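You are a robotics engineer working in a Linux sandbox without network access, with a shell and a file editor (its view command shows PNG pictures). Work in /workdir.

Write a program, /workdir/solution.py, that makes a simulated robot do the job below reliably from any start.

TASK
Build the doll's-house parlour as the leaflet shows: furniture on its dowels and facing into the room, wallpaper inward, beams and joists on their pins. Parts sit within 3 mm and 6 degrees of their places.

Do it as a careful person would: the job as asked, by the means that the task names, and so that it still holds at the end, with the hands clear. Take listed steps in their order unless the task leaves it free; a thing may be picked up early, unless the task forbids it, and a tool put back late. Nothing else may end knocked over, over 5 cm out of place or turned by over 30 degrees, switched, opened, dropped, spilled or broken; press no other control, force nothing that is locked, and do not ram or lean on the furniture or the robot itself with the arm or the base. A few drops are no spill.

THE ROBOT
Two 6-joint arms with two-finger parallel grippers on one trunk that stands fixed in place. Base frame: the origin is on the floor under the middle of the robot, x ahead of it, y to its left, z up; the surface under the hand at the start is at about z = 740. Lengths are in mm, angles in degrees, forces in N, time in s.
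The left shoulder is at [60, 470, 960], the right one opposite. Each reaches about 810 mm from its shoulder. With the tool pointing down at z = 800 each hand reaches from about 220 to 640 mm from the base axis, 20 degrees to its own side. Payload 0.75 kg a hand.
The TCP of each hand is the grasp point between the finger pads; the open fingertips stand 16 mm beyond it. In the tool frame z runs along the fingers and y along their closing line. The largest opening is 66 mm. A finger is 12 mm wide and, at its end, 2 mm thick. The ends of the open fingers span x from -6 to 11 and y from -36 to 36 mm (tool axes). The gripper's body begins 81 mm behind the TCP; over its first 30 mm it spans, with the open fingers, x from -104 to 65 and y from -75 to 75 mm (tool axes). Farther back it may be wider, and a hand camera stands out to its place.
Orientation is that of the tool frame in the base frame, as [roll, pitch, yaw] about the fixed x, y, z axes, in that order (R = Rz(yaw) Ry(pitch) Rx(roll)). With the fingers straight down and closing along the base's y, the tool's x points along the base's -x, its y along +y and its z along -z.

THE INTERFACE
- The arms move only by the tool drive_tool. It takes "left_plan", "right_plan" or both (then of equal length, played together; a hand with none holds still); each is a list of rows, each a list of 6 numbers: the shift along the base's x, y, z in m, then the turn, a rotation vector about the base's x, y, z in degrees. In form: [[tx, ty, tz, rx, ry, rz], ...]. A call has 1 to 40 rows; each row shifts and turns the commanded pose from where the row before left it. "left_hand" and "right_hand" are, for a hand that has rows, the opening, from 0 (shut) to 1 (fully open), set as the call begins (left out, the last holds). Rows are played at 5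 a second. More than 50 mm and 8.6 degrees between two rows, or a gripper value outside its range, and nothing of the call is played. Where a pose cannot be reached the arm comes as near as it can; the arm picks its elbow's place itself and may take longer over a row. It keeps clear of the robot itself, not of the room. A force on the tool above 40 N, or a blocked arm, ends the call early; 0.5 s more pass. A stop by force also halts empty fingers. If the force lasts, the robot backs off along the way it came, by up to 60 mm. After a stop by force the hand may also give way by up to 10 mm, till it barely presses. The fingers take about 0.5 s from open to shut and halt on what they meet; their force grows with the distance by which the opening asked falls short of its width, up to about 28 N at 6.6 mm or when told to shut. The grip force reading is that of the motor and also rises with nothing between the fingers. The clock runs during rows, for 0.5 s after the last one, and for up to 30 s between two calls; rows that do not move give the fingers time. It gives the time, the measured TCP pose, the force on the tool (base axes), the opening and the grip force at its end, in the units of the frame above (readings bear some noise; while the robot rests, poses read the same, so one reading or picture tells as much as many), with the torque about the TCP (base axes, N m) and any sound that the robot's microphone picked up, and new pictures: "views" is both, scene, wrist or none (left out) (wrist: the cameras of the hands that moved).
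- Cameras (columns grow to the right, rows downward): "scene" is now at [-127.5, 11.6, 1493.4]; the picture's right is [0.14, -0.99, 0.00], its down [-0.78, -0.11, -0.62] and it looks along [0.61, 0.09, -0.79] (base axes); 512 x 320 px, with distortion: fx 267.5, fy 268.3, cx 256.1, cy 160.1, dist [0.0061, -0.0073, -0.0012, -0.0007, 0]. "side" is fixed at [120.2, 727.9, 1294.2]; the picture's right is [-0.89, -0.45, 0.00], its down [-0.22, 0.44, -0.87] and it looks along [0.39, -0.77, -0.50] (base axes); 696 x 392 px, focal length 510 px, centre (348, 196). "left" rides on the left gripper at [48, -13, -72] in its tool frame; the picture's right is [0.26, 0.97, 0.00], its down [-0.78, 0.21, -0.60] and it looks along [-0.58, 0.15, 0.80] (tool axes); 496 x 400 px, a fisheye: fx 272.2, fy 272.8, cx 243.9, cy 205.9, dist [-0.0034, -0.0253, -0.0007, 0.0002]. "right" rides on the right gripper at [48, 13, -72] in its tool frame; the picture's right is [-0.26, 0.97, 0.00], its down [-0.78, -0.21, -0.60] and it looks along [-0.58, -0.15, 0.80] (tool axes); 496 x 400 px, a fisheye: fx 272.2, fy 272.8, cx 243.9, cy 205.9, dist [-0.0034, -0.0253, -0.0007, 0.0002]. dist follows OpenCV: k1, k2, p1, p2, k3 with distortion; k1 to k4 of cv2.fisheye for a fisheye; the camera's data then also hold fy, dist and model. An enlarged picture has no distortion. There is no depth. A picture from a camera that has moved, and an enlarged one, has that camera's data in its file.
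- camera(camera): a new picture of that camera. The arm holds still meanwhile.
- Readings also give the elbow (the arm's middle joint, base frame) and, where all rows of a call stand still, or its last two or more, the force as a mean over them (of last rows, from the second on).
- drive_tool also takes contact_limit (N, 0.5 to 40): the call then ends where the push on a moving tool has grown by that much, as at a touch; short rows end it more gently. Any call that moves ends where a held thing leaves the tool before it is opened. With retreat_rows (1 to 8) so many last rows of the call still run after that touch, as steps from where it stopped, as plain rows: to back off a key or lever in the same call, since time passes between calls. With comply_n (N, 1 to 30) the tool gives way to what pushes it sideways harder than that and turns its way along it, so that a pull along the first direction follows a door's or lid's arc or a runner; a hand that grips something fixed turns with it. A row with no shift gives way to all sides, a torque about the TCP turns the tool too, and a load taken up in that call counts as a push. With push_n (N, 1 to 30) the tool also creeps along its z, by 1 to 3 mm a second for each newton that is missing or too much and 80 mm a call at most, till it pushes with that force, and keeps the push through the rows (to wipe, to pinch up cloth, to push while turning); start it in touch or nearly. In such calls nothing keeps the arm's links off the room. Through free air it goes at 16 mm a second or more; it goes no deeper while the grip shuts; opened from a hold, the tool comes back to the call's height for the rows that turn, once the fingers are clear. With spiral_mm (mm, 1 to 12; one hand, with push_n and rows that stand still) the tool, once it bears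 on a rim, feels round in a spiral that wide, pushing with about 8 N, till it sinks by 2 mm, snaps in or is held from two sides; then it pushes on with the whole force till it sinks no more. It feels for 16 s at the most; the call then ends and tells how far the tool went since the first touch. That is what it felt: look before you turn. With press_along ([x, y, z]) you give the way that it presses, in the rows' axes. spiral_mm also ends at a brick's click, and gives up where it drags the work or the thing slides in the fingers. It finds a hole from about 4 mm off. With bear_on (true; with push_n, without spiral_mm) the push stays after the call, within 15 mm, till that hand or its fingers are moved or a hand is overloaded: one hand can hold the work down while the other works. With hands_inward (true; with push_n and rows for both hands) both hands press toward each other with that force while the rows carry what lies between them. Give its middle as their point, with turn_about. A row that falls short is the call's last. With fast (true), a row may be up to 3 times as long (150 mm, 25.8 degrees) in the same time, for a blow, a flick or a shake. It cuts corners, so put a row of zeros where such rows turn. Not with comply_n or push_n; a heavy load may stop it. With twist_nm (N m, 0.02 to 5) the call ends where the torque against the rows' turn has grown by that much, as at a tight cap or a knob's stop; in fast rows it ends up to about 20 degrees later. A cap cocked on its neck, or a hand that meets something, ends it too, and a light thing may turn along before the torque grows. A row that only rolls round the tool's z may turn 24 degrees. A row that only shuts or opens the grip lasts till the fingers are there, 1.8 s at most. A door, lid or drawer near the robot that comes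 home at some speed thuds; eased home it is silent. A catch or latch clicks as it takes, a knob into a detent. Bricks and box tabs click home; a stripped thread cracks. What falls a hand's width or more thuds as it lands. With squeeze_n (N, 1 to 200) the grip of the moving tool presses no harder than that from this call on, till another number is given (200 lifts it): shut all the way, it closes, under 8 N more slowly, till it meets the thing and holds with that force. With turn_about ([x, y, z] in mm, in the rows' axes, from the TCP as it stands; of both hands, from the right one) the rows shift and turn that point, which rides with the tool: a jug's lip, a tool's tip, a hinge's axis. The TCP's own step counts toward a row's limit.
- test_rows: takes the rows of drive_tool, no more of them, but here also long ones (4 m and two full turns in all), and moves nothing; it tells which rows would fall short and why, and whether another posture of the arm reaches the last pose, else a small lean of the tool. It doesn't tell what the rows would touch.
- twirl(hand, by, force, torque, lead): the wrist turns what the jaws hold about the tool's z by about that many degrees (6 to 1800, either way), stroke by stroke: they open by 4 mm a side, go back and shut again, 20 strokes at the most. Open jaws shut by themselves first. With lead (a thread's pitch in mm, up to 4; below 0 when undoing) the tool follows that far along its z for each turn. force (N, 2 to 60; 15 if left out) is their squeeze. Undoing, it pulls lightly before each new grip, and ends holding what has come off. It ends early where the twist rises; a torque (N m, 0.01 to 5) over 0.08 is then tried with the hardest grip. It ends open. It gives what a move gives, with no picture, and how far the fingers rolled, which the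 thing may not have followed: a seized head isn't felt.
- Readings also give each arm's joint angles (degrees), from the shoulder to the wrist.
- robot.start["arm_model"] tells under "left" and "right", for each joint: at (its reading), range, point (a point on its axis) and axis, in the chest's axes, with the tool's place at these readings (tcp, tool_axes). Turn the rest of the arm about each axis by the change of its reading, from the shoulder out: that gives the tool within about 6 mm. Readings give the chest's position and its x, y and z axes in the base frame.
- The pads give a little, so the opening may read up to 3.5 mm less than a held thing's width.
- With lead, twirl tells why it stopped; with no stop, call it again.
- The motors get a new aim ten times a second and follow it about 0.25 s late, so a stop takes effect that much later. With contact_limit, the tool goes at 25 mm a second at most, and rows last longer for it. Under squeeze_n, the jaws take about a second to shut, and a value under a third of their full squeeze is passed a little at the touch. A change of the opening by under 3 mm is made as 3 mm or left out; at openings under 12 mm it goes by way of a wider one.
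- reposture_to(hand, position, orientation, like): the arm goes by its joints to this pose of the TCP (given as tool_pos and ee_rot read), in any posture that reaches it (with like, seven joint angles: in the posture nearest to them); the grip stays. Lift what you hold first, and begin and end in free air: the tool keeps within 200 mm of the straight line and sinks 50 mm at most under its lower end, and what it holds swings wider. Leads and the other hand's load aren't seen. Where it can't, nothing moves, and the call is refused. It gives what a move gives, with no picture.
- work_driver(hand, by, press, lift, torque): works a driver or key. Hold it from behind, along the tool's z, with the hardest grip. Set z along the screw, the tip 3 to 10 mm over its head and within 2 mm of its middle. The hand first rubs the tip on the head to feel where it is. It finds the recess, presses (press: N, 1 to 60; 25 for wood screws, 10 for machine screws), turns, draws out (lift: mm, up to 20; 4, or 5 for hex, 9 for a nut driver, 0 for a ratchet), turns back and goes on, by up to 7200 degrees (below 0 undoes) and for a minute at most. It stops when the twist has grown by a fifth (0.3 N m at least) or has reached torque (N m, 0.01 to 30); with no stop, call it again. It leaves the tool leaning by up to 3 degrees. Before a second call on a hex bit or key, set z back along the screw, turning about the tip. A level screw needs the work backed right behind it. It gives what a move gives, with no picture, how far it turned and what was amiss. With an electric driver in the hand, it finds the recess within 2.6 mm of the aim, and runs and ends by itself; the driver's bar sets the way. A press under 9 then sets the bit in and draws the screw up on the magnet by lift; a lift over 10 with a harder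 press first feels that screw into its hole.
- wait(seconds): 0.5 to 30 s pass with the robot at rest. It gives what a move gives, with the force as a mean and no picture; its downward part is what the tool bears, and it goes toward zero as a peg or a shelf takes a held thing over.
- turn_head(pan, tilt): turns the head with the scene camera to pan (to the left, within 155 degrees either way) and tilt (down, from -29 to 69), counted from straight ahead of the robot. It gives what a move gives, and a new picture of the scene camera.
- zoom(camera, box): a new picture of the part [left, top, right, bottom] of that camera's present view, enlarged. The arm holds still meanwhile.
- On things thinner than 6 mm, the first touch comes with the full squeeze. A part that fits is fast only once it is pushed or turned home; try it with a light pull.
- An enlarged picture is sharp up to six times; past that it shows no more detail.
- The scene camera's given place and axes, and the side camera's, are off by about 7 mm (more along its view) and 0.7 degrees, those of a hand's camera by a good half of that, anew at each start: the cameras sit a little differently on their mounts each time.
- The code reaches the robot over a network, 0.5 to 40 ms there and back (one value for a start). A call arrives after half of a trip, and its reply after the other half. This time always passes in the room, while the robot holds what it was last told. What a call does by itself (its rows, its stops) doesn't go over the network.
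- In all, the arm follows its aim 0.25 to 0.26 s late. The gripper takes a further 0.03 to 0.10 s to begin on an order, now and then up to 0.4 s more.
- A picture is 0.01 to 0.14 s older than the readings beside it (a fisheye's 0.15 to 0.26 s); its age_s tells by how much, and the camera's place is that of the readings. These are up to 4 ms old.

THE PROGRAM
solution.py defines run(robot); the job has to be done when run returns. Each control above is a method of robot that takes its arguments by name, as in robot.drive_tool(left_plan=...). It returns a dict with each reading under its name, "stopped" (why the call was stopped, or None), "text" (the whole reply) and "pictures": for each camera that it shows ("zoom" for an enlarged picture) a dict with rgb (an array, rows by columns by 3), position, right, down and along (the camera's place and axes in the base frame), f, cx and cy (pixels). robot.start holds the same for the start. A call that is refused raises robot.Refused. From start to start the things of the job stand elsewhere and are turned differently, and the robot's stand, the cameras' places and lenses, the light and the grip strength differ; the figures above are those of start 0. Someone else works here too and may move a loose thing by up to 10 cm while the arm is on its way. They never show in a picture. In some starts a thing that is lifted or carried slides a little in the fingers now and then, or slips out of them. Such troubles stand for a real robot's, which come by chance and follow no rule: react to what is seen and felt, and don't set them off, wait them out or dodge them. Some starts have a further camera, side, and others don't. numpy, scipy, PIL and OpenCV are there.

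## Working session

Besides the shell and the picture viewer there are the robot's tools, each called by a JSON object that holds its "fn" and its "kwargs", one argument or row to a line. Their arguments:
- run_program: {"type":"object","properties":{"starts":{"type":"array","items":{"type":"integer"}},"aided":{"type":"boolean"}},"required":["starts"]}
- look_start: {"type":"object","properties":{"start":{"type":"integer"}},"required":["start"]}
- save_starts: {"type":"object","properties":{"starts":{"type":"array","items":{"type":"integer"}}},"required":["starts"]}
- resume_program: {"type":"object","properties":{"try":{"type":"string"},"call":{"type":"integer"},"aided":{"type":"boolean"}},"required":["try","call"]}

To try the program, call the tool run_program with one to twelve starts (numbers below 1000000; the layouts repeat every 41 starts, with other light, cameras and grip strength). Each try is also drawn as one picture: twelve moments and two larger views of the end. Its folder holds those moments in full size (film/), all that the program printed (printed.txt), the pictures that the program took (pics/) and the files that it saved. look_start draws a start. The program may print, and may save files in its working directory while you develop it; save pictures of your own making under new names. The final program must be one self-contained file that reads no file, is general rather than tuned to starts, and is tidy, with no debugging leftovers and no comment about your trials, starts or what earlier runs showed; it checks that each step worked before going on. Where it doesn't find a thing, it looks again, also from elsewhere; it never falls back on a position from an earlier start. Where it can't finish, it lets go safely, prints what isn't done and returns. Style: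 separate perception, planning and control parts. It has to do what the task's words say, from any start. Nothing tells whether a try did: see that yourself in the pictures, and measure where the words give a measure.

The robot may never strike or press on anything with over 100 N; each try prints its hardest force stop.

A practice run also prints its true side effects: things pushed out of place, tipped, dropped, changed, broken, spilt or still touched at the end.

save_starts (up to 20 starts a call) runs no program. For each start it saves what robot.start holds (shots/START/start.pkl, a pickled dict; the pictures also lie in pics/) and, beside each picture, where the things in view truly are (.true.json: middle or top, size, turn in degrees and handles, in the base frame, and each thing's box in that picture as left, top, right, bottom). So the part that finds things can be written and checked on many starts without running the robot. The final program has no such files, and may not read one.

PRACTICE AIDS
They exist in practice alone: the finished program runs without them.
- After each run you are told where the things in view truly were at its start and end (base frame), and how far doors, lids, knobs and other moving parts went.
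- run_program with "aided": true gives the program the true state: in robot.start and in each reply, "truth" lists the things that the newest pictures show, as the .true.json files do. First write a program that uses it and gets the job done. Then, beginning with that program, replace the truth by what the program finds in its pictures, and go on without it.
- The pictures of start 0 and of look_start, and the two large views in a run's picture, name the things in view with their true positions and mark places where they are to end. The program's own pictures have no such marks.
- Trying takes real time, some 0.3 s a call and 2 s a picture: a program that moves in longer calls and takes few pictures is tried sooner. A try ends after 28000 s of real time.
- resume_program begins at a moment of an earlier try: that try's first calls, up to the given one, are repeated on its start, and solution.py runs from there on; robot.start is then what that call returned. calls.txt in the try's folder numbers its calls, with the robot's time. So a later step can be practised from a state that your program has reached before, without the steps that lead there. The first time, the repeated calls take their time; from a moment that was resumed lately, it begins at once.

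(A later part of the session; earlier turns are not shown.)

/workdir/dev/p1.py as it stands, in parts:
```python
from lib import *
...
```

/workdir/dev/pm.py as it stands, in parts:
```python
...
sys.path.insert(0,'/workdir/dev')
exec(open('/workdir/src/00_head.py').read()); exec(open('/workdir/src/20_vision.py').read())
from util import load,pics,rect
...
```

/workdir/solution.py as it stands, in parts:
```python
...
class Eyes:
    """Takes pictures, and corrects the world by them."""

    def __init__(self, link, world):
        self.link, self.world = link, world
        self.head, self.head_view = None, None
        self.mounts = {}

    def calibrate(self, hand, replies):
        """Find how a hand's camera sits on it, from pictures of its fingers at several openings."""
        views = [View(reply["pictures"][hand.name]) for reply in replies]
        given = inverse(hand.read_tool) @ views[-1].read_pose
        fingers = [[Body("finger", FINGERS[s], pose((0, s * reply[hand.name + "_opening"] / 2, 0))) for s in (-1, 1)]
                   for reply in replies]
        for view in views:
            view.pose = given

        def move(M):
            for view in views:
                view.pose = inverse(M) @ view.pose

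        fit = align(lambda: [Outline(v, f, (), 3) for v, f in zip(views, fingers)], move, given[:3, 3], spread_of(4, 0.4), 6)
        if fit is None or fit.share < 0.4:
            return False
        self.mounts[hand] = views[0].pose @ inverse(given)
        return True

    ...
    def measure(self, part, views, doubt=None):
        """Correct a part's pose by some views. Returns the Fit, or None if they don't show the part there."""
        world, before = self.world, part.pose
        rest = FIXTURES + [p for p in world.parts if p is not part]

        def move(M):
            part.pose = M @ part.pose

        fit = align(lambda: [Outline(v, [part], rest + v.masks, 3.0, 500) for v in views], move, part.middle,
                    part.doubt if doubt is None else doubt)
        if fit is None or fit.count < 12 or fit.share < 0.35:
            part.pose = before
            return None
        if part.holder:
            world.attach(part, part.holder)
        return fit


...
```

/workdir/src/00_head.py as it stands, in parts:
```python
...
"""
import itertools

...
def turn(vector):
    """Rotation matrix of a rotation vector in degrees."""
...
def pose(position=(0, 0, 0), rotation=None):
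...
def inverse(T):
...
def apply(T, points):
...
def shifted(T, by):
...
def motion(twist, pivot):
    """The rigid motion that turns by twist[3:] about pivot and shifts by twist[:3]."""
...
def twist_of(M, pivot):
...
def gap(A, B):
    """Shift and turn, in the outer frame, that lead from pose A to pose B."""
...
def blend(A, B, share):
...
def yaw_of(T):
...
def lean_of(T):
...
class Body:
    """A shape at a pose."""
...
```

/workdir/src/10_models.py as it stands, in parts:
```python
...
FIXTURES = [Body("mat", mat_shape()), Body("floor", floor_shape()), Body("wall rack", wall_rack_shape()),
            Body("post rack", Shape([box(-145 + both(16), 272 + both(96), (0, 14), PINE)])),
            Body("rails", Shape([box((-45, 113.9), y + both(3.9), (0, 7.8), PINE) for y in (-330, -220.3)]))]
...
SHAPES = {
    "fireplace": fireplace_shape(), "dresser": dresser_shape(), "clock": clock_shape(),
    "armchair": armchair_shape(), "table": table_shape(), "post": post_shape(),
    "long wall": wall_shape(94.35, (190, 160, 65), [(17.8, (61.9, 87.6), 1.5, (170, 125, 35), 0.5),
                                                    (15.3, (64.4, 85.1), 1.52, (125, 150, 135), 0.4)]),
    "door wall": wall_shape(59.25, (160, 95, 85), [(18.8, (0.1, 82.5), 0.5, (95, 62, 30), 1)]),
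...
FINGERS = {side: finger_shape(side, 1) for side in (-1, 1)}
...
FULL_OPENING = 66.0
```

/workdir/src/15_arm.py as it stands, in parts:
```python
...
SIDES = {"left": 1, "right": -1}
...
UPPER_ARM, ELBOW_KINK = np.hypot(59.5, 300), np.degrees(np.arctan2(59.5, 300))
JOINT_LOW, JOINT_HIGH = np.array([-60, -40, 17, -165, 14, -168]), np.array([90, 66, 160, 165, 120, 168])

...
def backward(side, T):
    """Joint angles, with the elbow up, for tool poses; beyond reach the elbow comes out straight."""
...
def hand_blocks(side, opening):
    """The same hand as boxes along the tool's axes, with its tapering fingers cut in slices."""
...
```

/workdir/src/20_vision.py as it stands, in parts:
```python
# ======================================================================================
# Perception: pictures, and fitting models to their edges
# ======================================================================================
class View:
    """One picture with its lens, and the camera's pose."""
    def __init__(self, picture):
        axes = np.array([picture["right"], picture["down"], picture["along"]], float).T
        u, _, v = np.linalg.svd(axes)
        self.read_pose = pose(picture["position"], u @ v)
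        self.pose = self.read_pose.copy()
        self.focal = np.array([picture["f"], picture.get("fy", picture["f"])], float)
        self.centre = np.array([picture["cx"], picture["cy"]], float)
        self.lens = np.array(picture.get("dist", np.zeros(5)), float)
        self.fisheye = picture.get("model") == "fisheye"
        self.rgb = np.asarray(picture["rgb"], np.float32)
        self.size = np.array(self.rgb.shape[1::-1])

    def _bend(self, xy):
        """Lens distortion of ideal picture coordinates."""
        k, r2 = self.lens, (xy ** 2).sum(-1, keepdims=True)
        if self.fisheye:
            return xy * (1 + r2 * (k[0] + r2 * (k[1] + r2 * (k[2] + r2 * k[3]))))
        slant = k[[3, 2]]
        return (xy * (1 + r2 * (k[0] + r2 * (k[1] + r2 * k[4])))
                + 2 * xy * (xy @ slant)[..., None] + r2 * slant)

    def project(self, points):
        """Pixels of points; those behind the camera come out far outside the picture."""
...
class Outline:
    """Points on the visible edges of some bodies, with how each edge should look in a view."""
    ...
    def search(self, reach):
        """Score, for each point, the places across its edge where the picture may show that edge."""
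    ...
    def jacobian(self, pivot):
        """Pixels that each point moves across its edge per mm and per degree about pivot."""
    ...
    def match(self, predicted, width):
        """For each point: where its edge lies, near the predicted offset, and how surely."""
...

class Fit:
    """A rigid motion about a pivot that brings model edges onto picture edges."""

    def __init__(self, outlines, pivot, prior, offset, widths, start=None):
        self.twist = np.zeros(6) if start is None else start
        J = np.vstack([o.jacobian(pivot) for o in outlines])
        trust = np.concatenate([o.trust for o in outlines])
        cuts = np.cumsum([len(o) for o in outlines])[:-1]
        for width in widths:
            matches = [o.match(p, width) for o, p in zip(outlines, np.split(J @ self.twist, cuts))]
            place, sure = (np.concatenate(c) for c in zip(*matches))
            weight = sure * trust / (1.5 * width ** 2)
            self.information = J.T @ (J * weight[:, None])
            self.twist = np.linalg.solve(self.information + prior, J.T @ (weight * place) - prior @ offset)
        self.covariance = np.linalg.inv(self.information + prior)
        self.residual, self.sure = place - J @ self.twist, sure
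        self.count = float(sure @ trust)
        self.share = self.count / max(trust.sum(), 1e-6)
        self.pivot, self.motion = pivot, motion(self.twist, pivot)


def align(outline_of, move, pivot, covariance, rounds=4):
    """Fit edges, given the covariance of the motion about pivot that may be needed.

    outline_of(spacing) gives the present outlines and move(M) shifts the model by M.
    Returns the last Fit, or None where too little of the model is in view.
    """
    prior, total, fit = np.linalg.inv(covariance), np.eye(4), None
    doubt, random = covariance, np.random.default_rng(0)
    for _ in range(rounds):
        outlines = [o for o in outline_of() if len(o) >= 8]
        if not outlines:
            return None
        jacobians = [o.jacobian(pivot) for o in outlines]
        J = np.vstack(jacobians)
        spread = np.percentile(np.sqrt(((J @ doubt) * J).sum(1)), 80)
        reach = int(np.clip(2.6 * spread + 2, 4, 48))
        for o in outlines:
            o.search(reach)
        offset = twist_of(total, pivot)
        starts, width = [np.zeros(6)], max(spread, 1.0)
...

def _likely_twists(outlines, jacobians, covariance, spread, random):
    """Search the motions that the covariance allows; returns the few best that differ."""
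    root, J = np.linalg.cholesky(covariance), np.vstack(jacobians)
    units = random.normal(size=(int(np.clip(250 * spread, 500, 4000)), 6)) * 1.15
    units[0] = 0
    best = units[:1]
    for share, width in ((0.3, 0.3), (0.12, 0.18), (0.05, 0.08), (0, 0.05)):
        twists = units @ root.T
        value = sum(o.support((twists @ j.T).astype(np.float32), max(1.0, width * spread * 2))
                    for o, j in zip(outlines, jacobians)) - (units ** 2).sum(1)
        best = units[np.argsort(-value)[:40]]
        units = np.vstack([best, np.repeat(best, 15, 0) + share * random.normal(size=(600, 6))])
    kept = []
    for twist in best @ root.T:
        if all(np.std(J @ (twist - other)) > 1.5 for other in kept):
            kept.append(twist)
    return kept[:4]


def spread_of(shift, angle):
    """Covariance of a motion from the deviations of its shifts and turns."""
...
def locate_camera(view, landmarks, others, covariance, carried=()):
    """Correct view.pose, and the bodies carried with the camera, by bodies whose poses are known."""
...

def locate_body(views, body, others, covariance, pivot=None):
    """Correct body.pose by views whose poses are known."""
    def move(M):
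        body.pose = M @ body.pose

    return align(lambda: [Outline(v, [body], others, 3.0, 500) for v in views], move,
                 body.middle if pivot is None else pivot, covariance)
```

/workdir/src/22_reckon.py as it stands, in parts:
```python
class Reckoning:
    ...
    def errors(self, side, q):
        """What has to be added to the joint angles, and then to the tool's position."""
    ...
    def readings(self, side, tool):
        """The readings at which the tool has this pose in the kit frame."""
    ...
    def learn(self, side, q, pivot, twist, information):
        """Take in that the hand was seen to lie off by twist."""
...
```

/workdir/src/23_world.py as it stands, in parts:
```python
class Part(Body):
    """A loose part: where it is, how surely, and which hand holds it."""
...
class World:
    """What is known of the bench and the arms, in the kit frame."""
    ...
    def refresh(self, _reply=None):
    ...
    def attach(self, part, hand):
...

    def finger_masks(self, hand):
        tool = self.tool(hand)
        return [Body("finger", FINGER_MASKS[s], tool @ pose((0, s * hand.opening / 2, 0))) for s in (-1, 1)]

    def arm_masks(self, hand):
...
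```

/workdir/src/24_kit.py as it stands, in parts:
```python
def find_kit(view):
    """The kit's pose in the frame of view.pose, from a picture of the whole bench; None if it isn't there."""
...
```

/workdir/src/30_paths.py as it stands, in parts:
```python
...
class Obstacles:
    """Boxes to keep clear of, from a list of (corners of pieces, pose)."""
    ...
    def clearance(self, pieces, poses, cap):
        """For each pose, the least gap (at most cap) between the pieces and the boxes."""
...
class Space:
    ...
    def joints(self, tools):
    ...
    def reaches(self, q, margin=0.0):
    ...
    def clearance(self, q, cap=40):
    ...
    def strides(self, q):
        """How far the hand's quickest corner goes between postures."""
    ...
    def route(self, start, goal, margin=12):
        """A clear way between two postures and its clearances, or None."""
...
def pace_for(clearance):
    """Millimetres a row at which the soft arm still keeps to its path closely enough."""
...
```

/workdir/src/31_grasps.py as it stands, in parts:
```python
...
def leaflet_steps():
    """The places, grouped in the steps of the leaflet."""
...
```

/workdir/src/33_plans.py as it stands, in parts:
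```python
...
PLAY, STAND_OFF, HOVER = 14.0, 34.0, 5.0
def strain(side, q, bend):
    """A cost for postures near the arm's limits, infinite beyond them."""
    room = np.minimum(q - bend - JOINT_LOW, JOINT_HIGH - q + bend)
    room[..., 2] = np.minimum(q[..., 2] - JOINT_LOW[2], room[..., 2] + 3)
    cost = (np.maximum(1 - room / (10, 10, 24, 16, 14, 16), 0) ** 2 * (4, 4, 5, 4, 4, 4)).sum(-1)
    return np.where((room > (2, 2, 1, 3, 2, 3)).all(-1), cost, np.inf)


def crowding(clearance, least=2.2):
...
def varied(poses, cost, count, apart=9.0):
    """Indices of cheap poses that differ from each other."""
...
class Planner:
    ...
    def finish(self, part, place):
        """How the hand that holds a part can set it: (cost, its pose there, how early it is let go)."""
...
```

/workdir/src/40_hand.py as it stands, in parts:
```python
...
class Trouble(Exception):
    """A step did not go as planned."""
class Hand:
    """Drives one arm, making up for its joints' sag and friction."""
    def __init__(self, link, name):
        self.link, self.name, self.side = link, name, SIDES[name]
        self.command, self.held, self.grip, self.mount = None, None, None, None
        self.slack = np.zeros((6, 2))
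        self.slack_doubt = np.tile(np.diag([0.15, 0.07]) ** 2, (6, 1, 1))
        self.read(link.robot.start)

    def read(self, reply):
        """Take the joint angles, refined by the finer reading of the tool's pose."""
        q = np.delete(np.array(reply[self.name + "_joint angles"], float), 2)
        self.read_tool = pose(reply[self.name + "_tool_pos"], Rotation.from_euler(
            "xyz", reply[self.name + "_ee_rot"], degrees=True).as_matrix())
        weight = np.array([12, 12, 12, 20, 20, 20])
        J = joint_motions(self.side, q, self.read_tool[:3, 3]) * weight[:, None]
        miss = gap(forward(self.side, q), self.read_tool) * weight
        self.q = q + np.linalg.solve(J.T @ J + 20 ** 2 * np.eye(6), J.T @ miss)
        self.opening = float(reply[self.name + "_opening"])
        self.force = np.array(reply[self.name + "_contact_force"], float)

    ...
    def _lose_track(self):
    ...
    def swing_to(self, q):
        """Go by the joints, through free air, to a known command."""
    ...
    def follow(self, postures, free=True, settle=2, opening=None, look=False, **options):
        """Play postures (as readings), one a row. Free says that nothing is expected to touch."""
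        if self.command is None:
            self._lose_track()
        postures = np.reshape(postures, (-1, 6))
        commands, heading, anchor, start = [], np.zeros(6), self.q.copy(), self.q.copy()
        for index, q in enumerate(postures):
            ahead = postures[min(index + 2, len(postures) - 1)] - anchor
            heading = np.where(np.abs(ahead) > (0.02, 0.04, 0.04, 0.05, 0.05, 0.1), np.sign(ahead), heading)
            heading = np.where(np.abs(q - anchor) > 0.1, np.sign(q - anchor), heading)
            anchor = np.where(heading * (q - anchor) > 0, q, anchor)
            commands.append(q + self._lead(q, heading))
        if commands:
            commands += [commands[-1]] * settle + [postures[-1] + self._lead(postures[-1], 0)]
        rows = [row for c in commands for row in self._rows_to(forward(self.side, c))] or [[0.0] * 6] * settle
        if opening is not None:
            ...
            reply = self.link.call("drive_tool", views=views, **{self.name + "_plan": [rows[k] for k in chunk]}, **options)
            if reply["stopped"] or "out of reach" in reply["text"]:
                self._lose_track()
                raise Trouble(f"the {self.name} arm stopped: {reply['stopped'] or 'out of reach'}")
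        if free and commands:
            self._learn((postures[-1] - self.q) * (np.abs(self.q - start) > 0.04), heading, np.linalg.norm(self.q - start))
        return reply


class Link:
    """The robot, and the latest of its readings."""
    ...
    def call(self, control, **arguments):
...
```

```bash
cd /workdir; python - <<'E'
s=open('src/20_vision.py').read()
old=s[s.index("class Fit:"):s.index("def _likely_twists")]
new='''class Fit:
    """A rigid motion about a pivot that brings model edges onto picture edges.

    Slacks hold, for each outline, the covariance of what its view alone may be off by.
    """

    def __init__(self, outlines, slacks, pivot, prior, offset, widths, start):
        self.twist, self.own = start, np.zeros((len(outlines), 6))
        jacobians = [o.jacobian(pivot) for o in outlines]
        for width in widths:
            grams, pulls, self.counts = [], [], []
            for outline, J, slack, own in zip(outlines, jacobians, slacks, self.own):
                place, sure = outline.match(J @ (self.twist + own), width)
                weighted = J.T * sure * outline.trust / (1.5 * width ** 2)
                damping = np.linalg.inv(np.eye(6) + weighted @ J @ slack)
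                grams.append(damping @ weighted @ J)
                pulls.append(damping @ weighted @ place)
                self.counts.append(float(sure @ outline.trust))
            self.information = sum(grams)
            self.twist = np.linalg.solve(self.information + prior, sum(pulls) - prior @ offset)
            self.own = [slack @ (pull - gram @ self.twist) for slack, pull, gram in zip(slacks, pulls, grams)]
        self.covariance = np.linalg.inv(self.information + prior)
        self.count = sum(self.counts)
        self.share = self.count / max(sum(o.trust.sum() for o in outlines), 1e-6)
        self.motion = motion(self.twist, pivot)


def align(outline_of, move, pivot, covariance, rounds=4, slack_of=lambda view: np.zeros((6, 6))):
    """Fit edges, given the covariance of the motion about pivot that may be needed.

    outline_of() gives the present outlines and move(M) shifts the model by M.
    Returns the last Fit, or None where too little of the model is in view.
    """
    prior, total, fit = np.linalg.inv(covariance), np.eye(4), None
    doubt, random = covariance, np.random.default_rng(0)
    for _ in range(rounds):
        outlines = [o for o in outline_of() if len(o) >= 8]
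        if not outlines:
            return None
        jacobians, slacks = [o.jacobian(pivot) for o in outlines], [slack_of(o.view) for o in outlines]
        J = np.vstack(jacobians)
        spread = np.percentile(np.sqrt(((J @ doubt) * J).sum(1)), 80)
        loose = max(np.median(np.sqrt(((j @ slack) * j).sum(1))) for j, slack in zip(jacobians, slacks))
        for o in outlines:
            o.search(int(np.clip(2.6 * np.hypot(spread, loose) + 2, 4, 48)))
        offset = twist_of(total, pivot)
        starts, width = [np.zeros(6)], max(spread, 1.0)
        if spread > 1.5:
            starts, width = _likely_twists(outlines, jacobians, doubt, spread, random), 1.5 + spread / 12
        widths = np.geomspace(1.3 * np.hypot(width, min(loose, 2)), 0.7, 6)
        fits = [Fit(outlines, slacks, pivot, prior, offset, widths, start) for start in starts]
        fit = max(fits, key=lambda f: f.count - 0.5 * (offset + f.twist) @ prior @ (offset + f.twist))
        move(fit.motion)
        total = fit.motion @ total
        travel = np.percentile(np.abs(J @ fit.twist), 90)
        if travel < 0.7 and spread < 3:
            break
        doubt = doubt * min(1.0, (0.5 + 0.2 * travel) / max(spread, 1e-6)) ** 2
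    return fit


'''
s=s.replace(old,new)
old=s[s.index("def locate_body"):]
s=s.replace(old,'''def repivot(covariance, old, new):
    """The covariance of a motion about one pivot, as that about another."""
    A = np.eye(6)
    A[:3, 3:] = np.radians(np.cross(np.eye(3), new - old)).T
    return A @ covariance @ A.T
''')
s=s.replace('''        self.size = np.array(self.rgb.shape[1::-1])
''','''        self.size = np.array(self.rgb.shape[1::-1])
        self.doubt, self.masks = np.zeros((6, 6)), []

    def slack(self, pivot):
        """Covariance, about pivot, of how far a model there may seem off in this view alone."""
        line = pivot - self.pose[:3, 3]
        slack = repivot(self.doubt, self.pose[:3, 3], pivot) + spread_of(0.08 + 0.1 * np.linalg.norm(line) / self.focal[0], 0.12)
        slack[:3, :3] += np.outer(line, line) * 0.008 ** 2
        return slack
''')
open('src/20_vision.py','w').write(s)
s=open('src/15_arm.py').read()
s=s.replace("np.array([-60, -40, 17, -165, 14, -168]), np.array([90, 66, 160, 165, 120, 168])","np.array([-90, -60, 15, -172, 11, -172]), np.array([110, 70, 165, 172, 124, 172])")
open('src/15_arm.py','w').write(s)
s=open('src/33_plans.py').read()
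s=s.replace("(10, 10, 24, 16, 14, 16)","(10, 9, 26, 20, 18, 20)").replace("(room > (2, 2, 1, 3, 2, 3))","(room > (2, 0.8, 1.5, 4, 3, 4))")
s+='''
    def vantages(self, hand, focus, keep_clear):
        """Some (cost, tool pose) from which a hand's camera looks at a point, clear of the other hand's poses."""
        camera, gaze = np.array([48, -13 * hand.side, -72]), turn((-7 * hand.side, -15, 0))
        poses = []
        for heading, dip, roll in itertools.product(range(0, 360, 20), (18, 32, 46, 62), (0, -50, 50, -100, 100)):
            R = turn(heading * Z) @ turn((dip - 90) * Y) @ np.diag([-1.0, 1, -1]) @ turn(roll * Z)
            poses += [pose(focus - distance * R[:, 2] - R @ gaze.T @ camera, R @ gaze.T) for distance in (155, 200, 260)]
        poses, other = np.array(poses), self.world.other(hand)
        space = self.space(hand)
        q = space.joints(poses)
        cost = strain(hand.side, q, space.bend) + np.linalg.norm(q - hand.q, axis=1) / 150
        cost[q[:, 2] < 25] = np.inf
        chosen = np.flatnonzero(np.isfinite(cost))
        if len(chosen):
            blocks = hand_blocks(other.side, other.opening + PLAY)
            ahead = Obstacles([(blocks, tool) for tool in keep_clear]).clearance(space.pieces, poses[chosen], 40)
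            cost[chosen] += crowding(np.minimum(space.clearance(q[chosen]), ahead - 8) / 3, 6)
        return [(cost[k], poses[k]) for k in varied(poses, cost, 22, 40)]
'''
open('src/33_plans.py','w').write(s)
E
cat > src/26_eyes.py <<'E'


class Eyes:
    """Takes pictures, and corrects the world by them."""

    def __init__(self, link, world, head_view):
        self.link, self.world, self.head_view = link, world, head_view
        self.head_view.doubt = repivot(spread_of((1, 1, 2), 0.15), np.zeros(3), head_view.pose[:3, 3])
        self.mounts, self.lenses = {}, {}

    def calibrate(self, hand, replies):
        """Find how a hand's camera sits on it, from pictures of its fingers at several openings."""
        views = [View(reply["pictures"][hand.name]) for reply in replies]
        given = inverse(hand.read_tool) @ views[-1].read_pose
        fingers = [[Body("finger", FINGERS[s], pose((0, s * reply[hand.name + "_opening"] / 2, 0))) for s in (-1, 1)]
                   for reply in replies]
        for view in views:
            view.pose = given

        def move(M):
            for view in views:
                view.pose = inverse(M) @ view.pose

        fit = align(lambda: [Outline(v, f, (), 3) for v, f in zip(views, fingers)], move, given[:3, 3], spread_of(4, 0.4), 6)
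        good = fit is not None and fit.share > 0.4
        self.mounts[hand], self.lenses[hand] = views[0].pose if good else given, views[0]
        return good

    def _settle(self, view, doubt, others, carried=()):
        """Correct a view's pose by the fixtures in it. Returns the Fit, or None if they don't show."""
        before, view.doubt = view.pose, doubt
        fit = locate_camera(view, FIXTURES, others, doubt, carried)
        if fit is None or fit.count < 20 or fit.share < 0.3:
            view.pose = before
            return None
        view.doubt = np.linalg.inv(np.linalg.inv(doubt) + fit.information / 4)
        return fit

    def from_hand(self, hand, reply=None):
        """A view from a hand's camera; this also corrects the reckoning of that arm."""
        world = self.world
        view = View((reply or self.link.call("camera", camera=hand.name))["pictures"][hand.name])
        view.pose = before = world.tool(hand) @ self.mounts[hand]
        load, pivot = world.load(hand), before[:3, 3]
        carried = world.finger_masks(hand) + ([Body(load.name, load.shape, load.pose)] if load else [])
        others = [p for p in world.parts if p is not load] + world.arm_masks(world.other(hand))
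        fit = self._settle(view, world.reckoning.doubt(hand.side, hand.q, pivot), others, carried)
        if fit:
            world.reckoning.learn(hand.side, hand.q, pivot, gap(before, view.pose), fit.information / 8)
            world.refresh()
        view.masks = world.finger_masks(hand) + world.arm_masks(world.other(hand))
        return view

    def from_head(self, points, border=12):
        """An enlarged view from the head, of the region round some points."""
        head, world = self.head_view, self.world
        pixels = head.project(points)
        half = max((np.ptp(pixels, axis=0) / 2 + border) / head.size).clip(0.5 / 5.5, 0.5) * head.size
        middle = np.clip((pixels.min(0) + pixels.max(0)) / 2, half, head.size - half)
        reply = self.link.call("zoom", camera="scene", box=np.rint(np.r_[middle - half, middle + half]).astype(int).tolist())
        view = View(reply["pictures"]["zoom"])
        view.pose = head.pose @ inverse(head.read_pose) @ view.read_pose
        view.masks = [mask for hand in world.hands for mask in world.arm_masks(hand)]
        self._settle(view, head.doubt, world.parts + view.masks)
        return view

    def _outline(self, view, part):
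        return Outline(view, [part], FIXTURES + [p for p in self.world.parts if p is not part] + view.masks, 3.0, 500)

    def measure(self, part, views, doubt=None):
        """Correct a part's pose by some views. Returns the Fit, or None if they don't show the part there."""
        before, pivot = part.pose, part.middle

        def move(M):
            part.pose = M @ part.pose

        fit = align(lambda: [self._outline(view, part) for view in views], move, pivot,
                    part.doubt if doubt is None else doubt, slack_of=lambda view: view.slack(pivot))
        if fit is None or fit.count < 12 or fit.share < 0.35:
            part.pose = before
            return None
        if part.holder:
            self.world.attach(part, part.holder)
        return fit

    def _information(self, view, part):
        """What a view would tell of a part's pose, as an inverse covariance about its middle."""
        outline = self._outline(view, part)
        J = outline.jacobian(part.middle)
        gram = (J.T * outline.trust * np.clip(np.nan_to_num(np.abs(outline.step).max(1), nan=0.2) / 0.5, 0, 1) ** 2) @ J / 2
        return np.linalg.inv(np.eye(6) + gram @ view.slack(part.middle)) @ gram

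    def best_vantage(self, hand, vantages, part, views):
        """Of some (cost, tool pose), the pose from which a hand's camera adds most to the views of a part's foot."""
        world, low, high = self.world, part.shape.low, part.shape.high
        known = np.linalg.inv(spread_of(2, 2)) + sum(self._information(view, part) for view in views)
        feet = apply(part.pose, [(low[0], 0, low[2]), (high[0], 0, low[2])])

        def blur(vantage):
            cost, tool = vantage
            view, fingers = copy.copy(self.lenses[hand]), world.finger_masks(hand, tool)
            view.pose, view.masks = tool @ self.mounts[hand], fingers + world.arm_masks(world.other(hand))
            J = Outline(view, FIXTURES, world.parts + view.masks, 16, 150).jacobian(view.pose[:3, 3])
            view.doubt = np.linalg.inv(np.linalg.inv(spread_of(1, 0.25)) + J.T @ J / 3)
            doubt = np.linalg.inv(known + self._information(view, part))
            return sum(np.sqrt(np.diag(repivot(doubt, part.middle, foot))[:3] @ (1, 1, 0.4)) for foot in feet) + 0.03 * cost

        return min(vantages, key=blur)[1]
E
sed -i 's/^import itertools$/import copy\nimport itertools/' src/00_head.py
python - <<'E'
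s=open('/workdir/src/23_world.py').read()
s=s.replace('''    def finger_masks(self, hand):
        tool = self.tool(hand)
''','''    def finger_masks(self, hand, tool=None):
        tool = self.tool(hand) if tool is None else tool
''')
open('/workdir/src/23_world.py','w').write(s)
s=open('/workdir/src/40_hand.py').read()
s=s.replace('''        self.command, self.held, self.grip, self.mount = None, None, None, None
''','''        self.command = None
''')
s=s.replace('''            if reply["stopped"] or "out of reach" in reply["text"]:
                self._lose_track()
                raise Trouble(f"the {self.name} arm stopped: {reply['stopped'] or 'out of reach'}")
''','''            if reply["stopped"]:
                self._lose_track()
                raise Trouble(f"the {self.name} arm stopped: {reply['stopped']}")
            if "out of reach" in reply["text"]:
                free = False
''')
open('/workdir/src/40_hand.py','w').write(s)
E
cat > src/42_moves.py <<'E'


# ======================================================================================
# Control: moves in the kit frame
# ======================================================================================

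def rest_pose(side):
    """Where a hand waits, in the base frame: out to its side, pointing down."""
    return pose((330, 480 * side, 1040), np.diag([-1.0, 1, -1]))


class Mover:
    def __init__(self, world, planner):
        self.world, self.planner = world, planner

    def _readings(self, hand, tools):
        return [self.world.reckoning.readings(hand.side, tool) for tool in tools]

    def _route(self, hand, tool, opening):
        space = self.planner.space(hand, opening=max(hand.opening, opening or 0))
        goal = space.joints(tool)
        if not space.reaches(goal, -1) or space.clearance(goal)[0] < 0.5:
            return None
        found = space.route(space.joints(self.world.tool(hand)), goal)
        if found is None:
            return None
        way, clear = found
        rows = np.r_[0, np.cumsum(np.maximum(space.strides(way) / pace_for(clear[1:]), np.abs(np.diff(way, axis=0)).max(1) / 9))]
        marks = np.linspace(0, rows[-1], int(rows[-1]) + 2)[1:]
        return space.tools(np.array([np.interp(marks, rows, joint) for joint in way.T]).T)

    def travel(self, hand, tool, opening=None, look=False):
        """Take a hand round all obstacles to a pose; the other hand makes way if it has to."""
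        way, other = self._route(hand, tool, opening), self.world.other(hand)
        if way is None and not self.world.load(other) and not self.resting(other):
            self.rest(other)
            way = self._route(hand, tool, opening)
        if way is None:
            raise Trouble(f"no clear way for the {hand.name} hand")
        return hand.follow(self._readings(hand, way), opening=opening, look=look)

    def resting(self, hand):
        return np.linalg.norm(gap(hand.read_tool, rest_pose(hand.side))) < 30

    def rest(self, hand):
        if not self.resting(hand):
            way = self._route(hand, inverse(self.world.reckoning.kit) @ rest_pose(hand.side), None)
            if way is None:
                raise Trouble(f"no clear way back for the {hand.name} hand")
            hand.follow(self._readings(hand, way))

    def glide(self, hand, *tools, step=5, **options):
        """Go straight from pose to pose, by step mm a row."""
        way = [self.world.tool(hand)]
        for tool in tools:
            start, count = way[-1], int(np.linalg.norm(gap(way[-1], tool) * (1, 1, 1, 2, 2, 2)) / step) + 1
            way += [blend(start, tool, (k + 1) / count) for k in range(count)]
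        return hand.follow(self._readings(hand, way[1:]), **options)

    def carry(self, part, *poses, **options):
        """Glide so that a held part goes through some poses."""
        return self.glide(part.holder, *[at @ inverse(part.grip) for at in poses], **options)

    @staticmethod
    def open_to(hand, opening, look=False, **options):
        return hand.follow([], opening=opening, settle=4, look=look, **options)

    @staticmethod
    def relax(hand):
        """Take the spring out of an arm that bears on something."""
        hand.follow([hand.q], free=False, settle=0)
E
cat > src/44_job.py <<'E'


# ======================================================================================
# Control: the steps of the job
# ======================================================================================

STANDING = spread_of((2.5, 2.5, 0.7), (1, 1, 4))


class Builder:
    def __init__(self, link, world, eyes):
        self.link, self.world, self.eyes = link, world, eyes
        self.planner = Planner(world)
        self.mover = Mover(world, self.planner)
        self.random = np.random.default_rng(0)

    def warm_up(self, hand):
        """Let a hand see its own fingers and the floor from two sides, to learn its errors."""
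        def looking(x, y, z, heading, tilt):
            return pose((x, y * hand.side, z), turn(-heading * hand.side * Z) @ turn(-tilt * Y) @ np.diag([-1.0, 1, -1]))

        replies = [self.mover.travel(hand, looking(-75, 75, 200, 30, 25), FULL_OPENING, look=True)]
        replies += [self.mover.open_to(hand, opening, look=True) for opening in (40, 18)]
        self.eyes.calibrate(hand, replies)
        self.eyes.from_hand(hand, replies[-1])
        self.eyes.from_hand(hand, self.mover.travel(hand, looking(-100, 130, 210, 70, 35), 50, look=True))

    def _in_fingers(self, hand, slide, pivot, firm=1.0):
        """Covariance of a part's pose between the pads, which it may have slid along."""
        tool = self.world.tool(hand)
        axes = np.kron(np.eye(2), tool[:3, :3])
        return repivot(axes @ spread_of((slide, 0.6 * firm, slide), (firm, 1.5 * slide, firm)) @ axes.T, apply(tool, PAD), pivot)

    def _close_on(self, part, hold):
        """Bring the open fingers round a part, by sight, and shut them."""
        hand, mover = hold.hand, self.mover
        reply = mover.travel(hand, part.pose @ hold.grasp @ pose(-STAND_OFF * Z), hold.opening, look=True)
        for back, doubt in ((14, 1), (0, 0.3), (0, 0.15), (0, 0.15)):
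            views = [self.eyes.from_hand(hand, reply)]
            if part.holder:
                prior = spread_of(2.5, 2) * doubt
                views.append(self.eyes.from_hand(part.holder)) if doubt == 1 else None
            else:
                prior = part.doubt * doubt
                views.append(self.eyes.from_head(apply(part.pose, part.shape.points))) if doubt == 1 else None
            if not self.eyes.measure(part, views, prior) and doubt == 1:
                raise Trouble(f"the {part.name} is not where it was")
            goal = part.pose @ hold.grasp @ pose(-back * Z)
            if (np.abs((inverse(goal) @ self.world.tool(hand))[:3, 3]) < (1.8, 1.3, 1.8)).all():
                break
            reply = mover.glide(hand, goal, look=True)
        mover.open_to(hand, 0)
        mover.open_to(hand, 0)
        if not hold.width - 3.5 < hand.opening < hold.width + 4.5:
            mover.open_to(hand, hold.opening)
            mover.glide(hand, self.world.tool(hand) @ pose(-STAND_OFF * Z))
            raise Trouble(f"the fingers missed the {part.name}")

    def _seat_in_fingers(self, part, hold):
        """Reckon that the pads have squared and centred the part."""
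        grip = inverse(self.world.tool(hold.hand)) @ part.pose
        face = grip[:3, :3] @ hold.grasp[:3, 1]
        square = motion(np.r_[0, 0, 0, np.degrees(np.cross(face, Y))], PAD) @ grip
        part.holder, part.grip = hold.hand, shifted(square, -apply(square, hold.grasp[:3, 3] + hold.grasp[:3, :3] @ PAD)[1] * Y)
        self.world.refresh()

    def pick(self, part, hold):
        self._close_on(part, hold)
        self._seat_in_fingers(part, hold)
        part.place = None
        tool = self.world.tool(hold.hand)
        self.mover.glide(hold.hand, shifted(tool, 14 * Z), shifted(tool, 28 * Z) @ pose(-4 * Z), step=4, free=False)

    def pass_over(self, part, hold, meeting):
        giver, mover = part.holder, self.mover
        mover.travel(giver, meeting @ inverse(part.grip))
        self._close_on(part, hold)
        self._seat_in_fingers(part, hold)
        mover.open_to(giver, giver.opening + PLAY - 3)
        views = [self.eyes.from_hand(giver, mover.glide(giver, self.world.tool(giver) @ pose(-45 * Z), step=7, look=True)),
                 self.eyes.from_hand(hold.hand)]
        self.eyes.measure(part, views, self._in_fingers(hold.hand, 1.5, part.middle))

    def _watch(self, part, slide, reply=None):
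        hand = part.holder
        views = [self.eyes.from_hand(hand, reply), self.eyes.from_hand(self.world.other(hand)),
                 self.eyes.from_head(apply(part.pose, part.shape.points))]
        self.eyes.measure(part, views, self._in_fingers(hand, slide, part.middle))
        return views

    def fit(self, part, place):
        hand, mover = part.holder, self.mover
        watcher = self.world.other(hand)
        _, seat, early = self.planner.finish(part, place)

        def above(height):
            return shifted(seat, height * Z)

        reply = mover.travel(hand, above(place.entry + HOVER + 8) @ inverse(part.grip), look=True)
        views = [self.eyes.from_hand(hand, reply), self.eyes.from_head(apply(part.pose, part.shape.points))]
        self.eyes.measure(part, views, self._in_fingers(hand, 2.5, part.middle))
        tools = [above(height) @ inverse(part.grip) @ pose(-back * Z) for height, back in ((early, 0), (early, 30), (place.entry, 0))]
        focus = apply(above(place.entry + 12), (0, 0, part.shape.low[2]))
        vantages = self.planner.vantages(watcher, focus, tools)
        if vantages:
            mover.travel(watcher, self.eyes.best_vantage(watcher, vantages, part, views), FULL_OPENING)
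        self._watch(part, 2)
        for attempt in range(14):
            reply = mover.carry(part, above(place.entry + HOVER - 1), look=attempt % 3 == 0)
            if attempt % 3 == 0:
                self._watch(part, 0.8, reply)
            for _ in range(4):
                if np.linalg.norm(gap(seat, part.pose)[:2]) < 0.7:
                    break
                mover.carry(part, above(place.entry + HOVER - 2))
            mover.carry(part, above(place.entry - 6), step=3, free=False)
            if part.pose[2, 3] < seat[2, 3] + place.entry - 2.5:
                break
        else:
            raise Trouble(f"the {part.name} does not go in")
        reply = mover.carry(part, above(early - 4 * (not early)), step=5, free=False, look=True)
        self._watch(part, 1, reply)
        mover.relax(hand)
        mover.open_to(hand, hand.opening + 7.7)
        part.holder, part.pose, part.place, place.part = None, seat, place, part
        tool = self.world.tool(hand)
        reply = mover.glide(hand, shifted(tool, Z) @ pose(-14 * Z), shifted(tool, 4 * Z) @ pose(-36 * Z), look=True)
        views = [self.eyes.from_hand(hand, reply), self.eyes.from_hand(watcher)]
        self.eyes.measure(part, views, spread_of((1, 1, 2), 1.5))

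    def bring(self, part, place):
        for _ in range(5):
            if part.holder and np.isfinite(self.planner.finish(part, place)[0]):
                return self.fit(part, place)
            plan = self.planner.plan(part, place)
            if plan is None:
                raise Trouble(f"no way to bring the {part.name} to its place")
            _, holds, meetings = plan
            if part.holder:
                self.pass_over(part, holds[1], meetings[0])
            else:
                self.pick(part, holds[0])
E
cat > dev/spy.py <<'E'

# ---------------- development aids ----------------
import pickle,time,os,traceback
np.set_printoptions(precision=2,suppress=True,linewidth=190)
_log=open('log.txt','w');_S={'n':0,'t':0,'calls':0};os.makedirs('ov',exist_ok=True)
def log(*a): print(*a,file=_log,flush=True)
KINDS={'fireplace':'fireplace','dresser':'dresser','clock':'clock','armchair':'armchair','table':'table','post':'post','long wall':'long wall','door':'door wall','window':'window wall','beam':'beam','joist':'joist'}
def _draw(view,outs):
    im=(255*(view.rgb[...,::-1].clip(0,255)/255)**.6).astype(np.uint8);im=cv2.resize(im,None,fx=1.5,fy=1.5,interpolation=cv2.INTER_CUBIC)
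    for o in outs:
        if not len(o): continue
        o.search(4);pl,su=o.match(np.zeros(len(o)),0.8)
        for q,s in zip(o.pixels,su): cv2.circle(im,tuple(np.rint(((q+.5)*1.5-.5)*4).astype(int)),3,(0,255,0) if s>0.5 else (0,0,255),-1,cv2.LINE_AA,2)
    return im
def _wrap(cls,name,after=None,before=None):
    f=getattr(cls,name)
    def g(*a,**k):
        st=before(*a,**k) if before else None
        r=f(*a,**k)
        if after: after(r,st,*a,**k)
        return r
    setattr(cls,name,g)
def _call(r,st,s,control,**k):
    _S['t']=r.get('time',_S['t']);_S['calls']+=control not in('camera','zoom','test_rows');_S['last']=r
    x=[l for l in r['text'].split('\n') if not any(l.startswith(p) for p in('time','left_','right_','left joints','right joints','chest','head pan'))]
    if control=='drive_tool' and any('pic' not in l for l in x): log('   TEXT',[l for l in x if 'pic' not in l])
_wrap(Link,'call',_call)
def _fh(r,st,s,h,*a,**k):
    d=gap(st,s.world.tool(h));sd=np.sqrt(np.diag(r.doubt))
    if np.abs(d[:3]).max()>1.2 or sd[:3].max()>.45: log('    look',h.name[0],d,'sd',sd)
_wrap(Eyes,'from_hand',_fh,lambda s,h,*a,**k:s.world.tool(h))
def _ms(f,st,s,part,views,doubt=None):
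    _S['n']+=1;n=_S['n']
    log('   measure#%d'%n,part.name,'d',gap(st,part.pose),f and ('sh %.2f'%f.share,np.round(f.counts).astype(int).tolist()),f and np.sqrt(np.diag(f.covariance)),'at',part.pose[:3,3],'lean %.1f yaw %.1f'%(lean_of(part.pose),yaw_of(part.pose)))
    ims=[_draw(v,[s._outline(v,part)]) for v in views];H=max(i.shape[0] for i in ims)
    cv2.imwrite('ov/%03d.jpg'%n,np.hstack([np.pad(i,((0,H-i.shape[0]),(0,0),(0,0))) for i in ims]),[1,88])
_wrap(Eyes,'measure',_ms,lambda s,part,*a,**k:part.pose)
_wrap(Mover,'travel',lambda r,st,s,h,T,*a,**k:log('  travel',h.name[0],'err',gap(T,s.world.tool(h)),'q',h.q.round(),'t %.0f c%d'%(_S['t'],_S['calls'])))
_wrap(Mover,'glide',lambda r,st,s,h,*T,**k:log('  glide',h.name[0],'by',gap(st,T[-1])[:3].round(1),'err',gap(T[-1],s.world.tool(h)),'F',h.force,'op',h.opening),lambda s,h,*a,**k:s.world.tool(h))
_wrap(Builder,'_close_on',lambda r,st,s,p,h:log(' closed',h.hand.name,h.width,h.hand.opening,'c%d'%_S['calls']))
def gdesc(h,P=np.eye(4)):
    T=P@h.grasp;z=T[:3,2];return '%s w%.0f at%s tilt%.0f az%.0f'%(h.hand.name[0],h.width,apply(h.grasp,PAD).round().astype(int),np.degrees(np.arccos(-z[2])),np.degrees(np.arctan2(z[1],z[0])))
_wrap(Planner,'plan',lambda r,st,s,p,pl:log(' plan',p.name,r and (round(r[0],1),[gdesc(h,p.pose if k==0 else pl.pose) for k,h in enumerate(r[1])]),'%.1fs'%(time.time()-st)),lambda *a:time.time())
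_wrap(Builder,'fit',lambda r,st,s,p,pl:log(' FITTED',p.name,(p.pose[:3,3]-pl.pose[:3,3]),'lean %.1f'%lean_of(p.pose),'t %.0f c%d'%(_S['t'],_S['calls'])),lambda s,p,pl:log(' fit',p.name,pl.pose[:3,3],'c%d'%_S['calls']))
def truth_parts(truth):
    w=min((t for t in truth if 'post' in t['name']),key=lambda t:t['centre'][1]);O=np.array([w['centre'][0]+145,w['centre'][1]-194,750.]);out=[]
    for t in truth:
        k=next(v for n,v in KINDS.items() if n in t['name']);R=turn(t['yaw']*Z)
        out.append(Part(k,pose(np.array(t['centre'])-O-R@SHAPES[k].middle,R),STANDING+spread_of(0,(0,2*('wall' in k),0))))
    return out
E
cat > dev/x4.py <<'E'
def run(robot):
    link=Link(robot);hands=[Hand(link,n) for n in SIDES]
    for h in hands: link.listeners.append(h.read)
    for h in hands: h.swing_to(backward(h.side,rest_pose(h.side)))
    r=link.call('turn_head',pan=0,tilt=46);v=View(r['pictures']['scene']);K=find_kit(v)
    w=World(K,hands);link.listeners.append(w.refresh);w.parts=truth_parts(r['truth']);B=Builder(link,w,Eyes(link,w,v))
    for h in hands: B.warm_up(h);B.mover.rest(h)
    for step in leaflet_steps():
        for place in step:
            opts=[(B.planner.plan(p,place),p) for p in w.parts if p.name==place.kind and not p.place][:2]
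            opts=[o for o in opts if o[0]]
            if not opts or any(not s.part for s in place.supports): log('SKIP',place.kind);continue
            p=min(opts,key=lambda o:o[0][0])[1];log('PART',p.name)
            B.bring(p,place)
    for h in hands: B.mover.rest(h)
E
./build.sh dev/spy.py dev/x4.py; python dev/p1.py 13 24 | cut -c1-130
```

```text
start 13 [510.  20.]
 fireplace   2.9 l w18 at[ 0  0 50] tilt60 az-26 | 1 | l w18 at[ 0  0 50] tilt60 az-90 early 0.0 [] 1.2s
  dresser FAIL [np.int64(0), np.int64(1685)] [np.int64(572), np.int64(0)]
 clock       0.3 r w11 at[ 0  0 40] tilt50 az90 | 1 | r w11 at[ 0  0 40] tilt50 az90 early 0.0 [] 0.5s
 table       4.9 l w42 at[ 0  0 30] tilt40 az-33 | 1 | l w42 at[ 0  0 30] tilt40 az-0 early 0.0 [] 2.0s
 armchair    1.4 r w7 at[ 0 12 36] tilt30 az177 | 1 | r w7 at[ 0 12 36] tilt30 az55 early 0.0 [] 0.6s
 post        0.4 l w18 at[ 0  0 48] tilt20 az90 | 1 | l w18 at[ 0  0 48] tilt20 az-90 early 0.0 [] 5.4s
 post        3.9 l w18 at[ 0  0 55] tilt80 az0 | 2 | r w18 at[ 0  0 92] tilt80 az90 early 0.0 [[-204.0, -84.0, 58.0]] 4.3s
 post        0.1 l w18 at[ 0  0 48] tilt20 az90 | 1 | l w18 at[ 0  0 48] tilt20 az90 early 0.0 [] 3.2s
 post        0.1 l w18 at[ 0  0 48] tilt40 az90 | 1 | l w18 at[ 0  0 48] tilt40 az-90 early 0.0 [] 1.1s
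 long wall   6.0 l w4 at[-26   0 105] tilt50 az-90 | 1 | l w4 at[-26   0 105] tilt50 az-90 early 0.0 [] 2.2s
 window wall 2.1 l w4 at[  0   0 105] tilt40 az-90 | 1 | l w4 at[  0   0 105] tilt40 az0 early 0.0 [] 2.6s
 door wall   4.4 l w4 at[-40   0  47] tilt70 az-90 | 2 | r w4 at[ 0  0 99] tilt20 az-0 early 0.0 [[-149.0, -45.0, 104.0]] 2.7s
 beam        7.9 r w18 at[40  0  8] tilt50 az90 | 1 | r w18 at[40  0  8] tilt50 az90 early 0.0 [] 2.3s
 beam        4.4 r w18 at[-10   0   8] tilt40 az90 | 1 | r w18 at[-10   0   8] tilt40 az90 early 0.0 [] 1.4s
 joist       6.6 r w13 at[27  0  8] tilt50 az90 | 1 | r w13 at[27  0  8] tilt50 az-0 early 0.0 [] 4.9s
 joist       4.8 r w13 at[-8  0  8] tilt40 az90 | 1 | r w13 at[-8  0  8] tilt40 az-0 early 0.0 [] 2.3s
start 24 [510. -80.]
 fireplace   2.8 r w18 at[ 0  0 50] tilt50 az-78 | 1 | r w18 at[ 0  0 50] tilt50 az90 early 0.0 [] 0.2s
 dresser     7.8 r w14 at[-4  2 78] tilt50 az-7 | 1 | r w14 at[-4  2 78] tilt50 az90 early 0.0 [] 0.7s
 clock       0.1 r w11 at[ 0  0 36] tilt20 az90 | 1 | r w11 at[ 0  0 36] tilt20 az90 early 0.0 [] 0.2s
 table       4.8 r w42 at[ 0  0 26] tilt20 az-127 | 1 | r w42 at[ 0  0 26] tilt20 az-15 early 0.0 [] 1.8s
 armchair    0.6 r w34 at[ 0  0 19] tilt0 az99 | 1 | r w34 at[ 0  0 19] tilt0 az145 early 0.0 [] 0.3s
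 post        0.9 l w18 at[  0   0 100] tilt70 az0 | 1 | l w18 at[  0   0 100] tilt70 az0 early 0.0 [] 5.7s
 post        0.1 r w18 at[ 0  0 55] tilt50 az90 | 1 | r w18 at[ 0  0 55] tilt50 az90 early 0.0 [] 4.4s
 post        0.1 l w18 at[ 0  0 48] tilt20 az90 | 1 | l w18 at[ 0  0 48] tilt20 az-90 early 0.0 [] 3.3s
 post        3.9 l w18 at[ 0  0 92] tilt80 az-90 | 2 | r w18 at[ 0  0 55] tilt80 az90 early 0.0 [[-206.0, -116.0, 68.0]] 1.4s
 long wall   5.7 l w4 at[-26   0  99] tilt70 az-90 | 2 | r w4 at[26  0 99] tilt40 az90 early 0.0 [[-150.0, -45.0, 77.0]] 1.4s
 window wall 2.1 l w4 at[  0   0 105] tilt40 az-90 | 1 | l w4 at[  0   0 105] tilt40 az0 early 0.0 [] 1.8s
 door wall   4.4 l w4 at[-40   0  47] tilt70 az-90 | 2 | r w4 at[ 0  0 99] tilt30 az-0 early 0.0 [[-151.0, -65.0, 94.0]] 2.3s
 beam        4.5 r w18 at[10  0  8] tilt40 az90 | 1 | r w18 at[10  0  8] tilt40 az90 early 0.0 [] 2.1s
 beam        4.3 r w18 at[10  0  8] tilt0 az-90 | 1 | r w18 at[10  0  8] tilt0 az-90 early 0.0 [] 1.2s
 joist       4.8 r w13 at[-8  0  8] tilt40 az90 | 1 | r w13 at[-8  0  8] tilt40 az-0 early 0.0 [] 4.6s
 joist       4.5 r w13 at[8 0 8] tilt0 az-90 | 1 | r w13 at[8 0 8] tilt0 az180 early 0.0 [] 2.0s
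```

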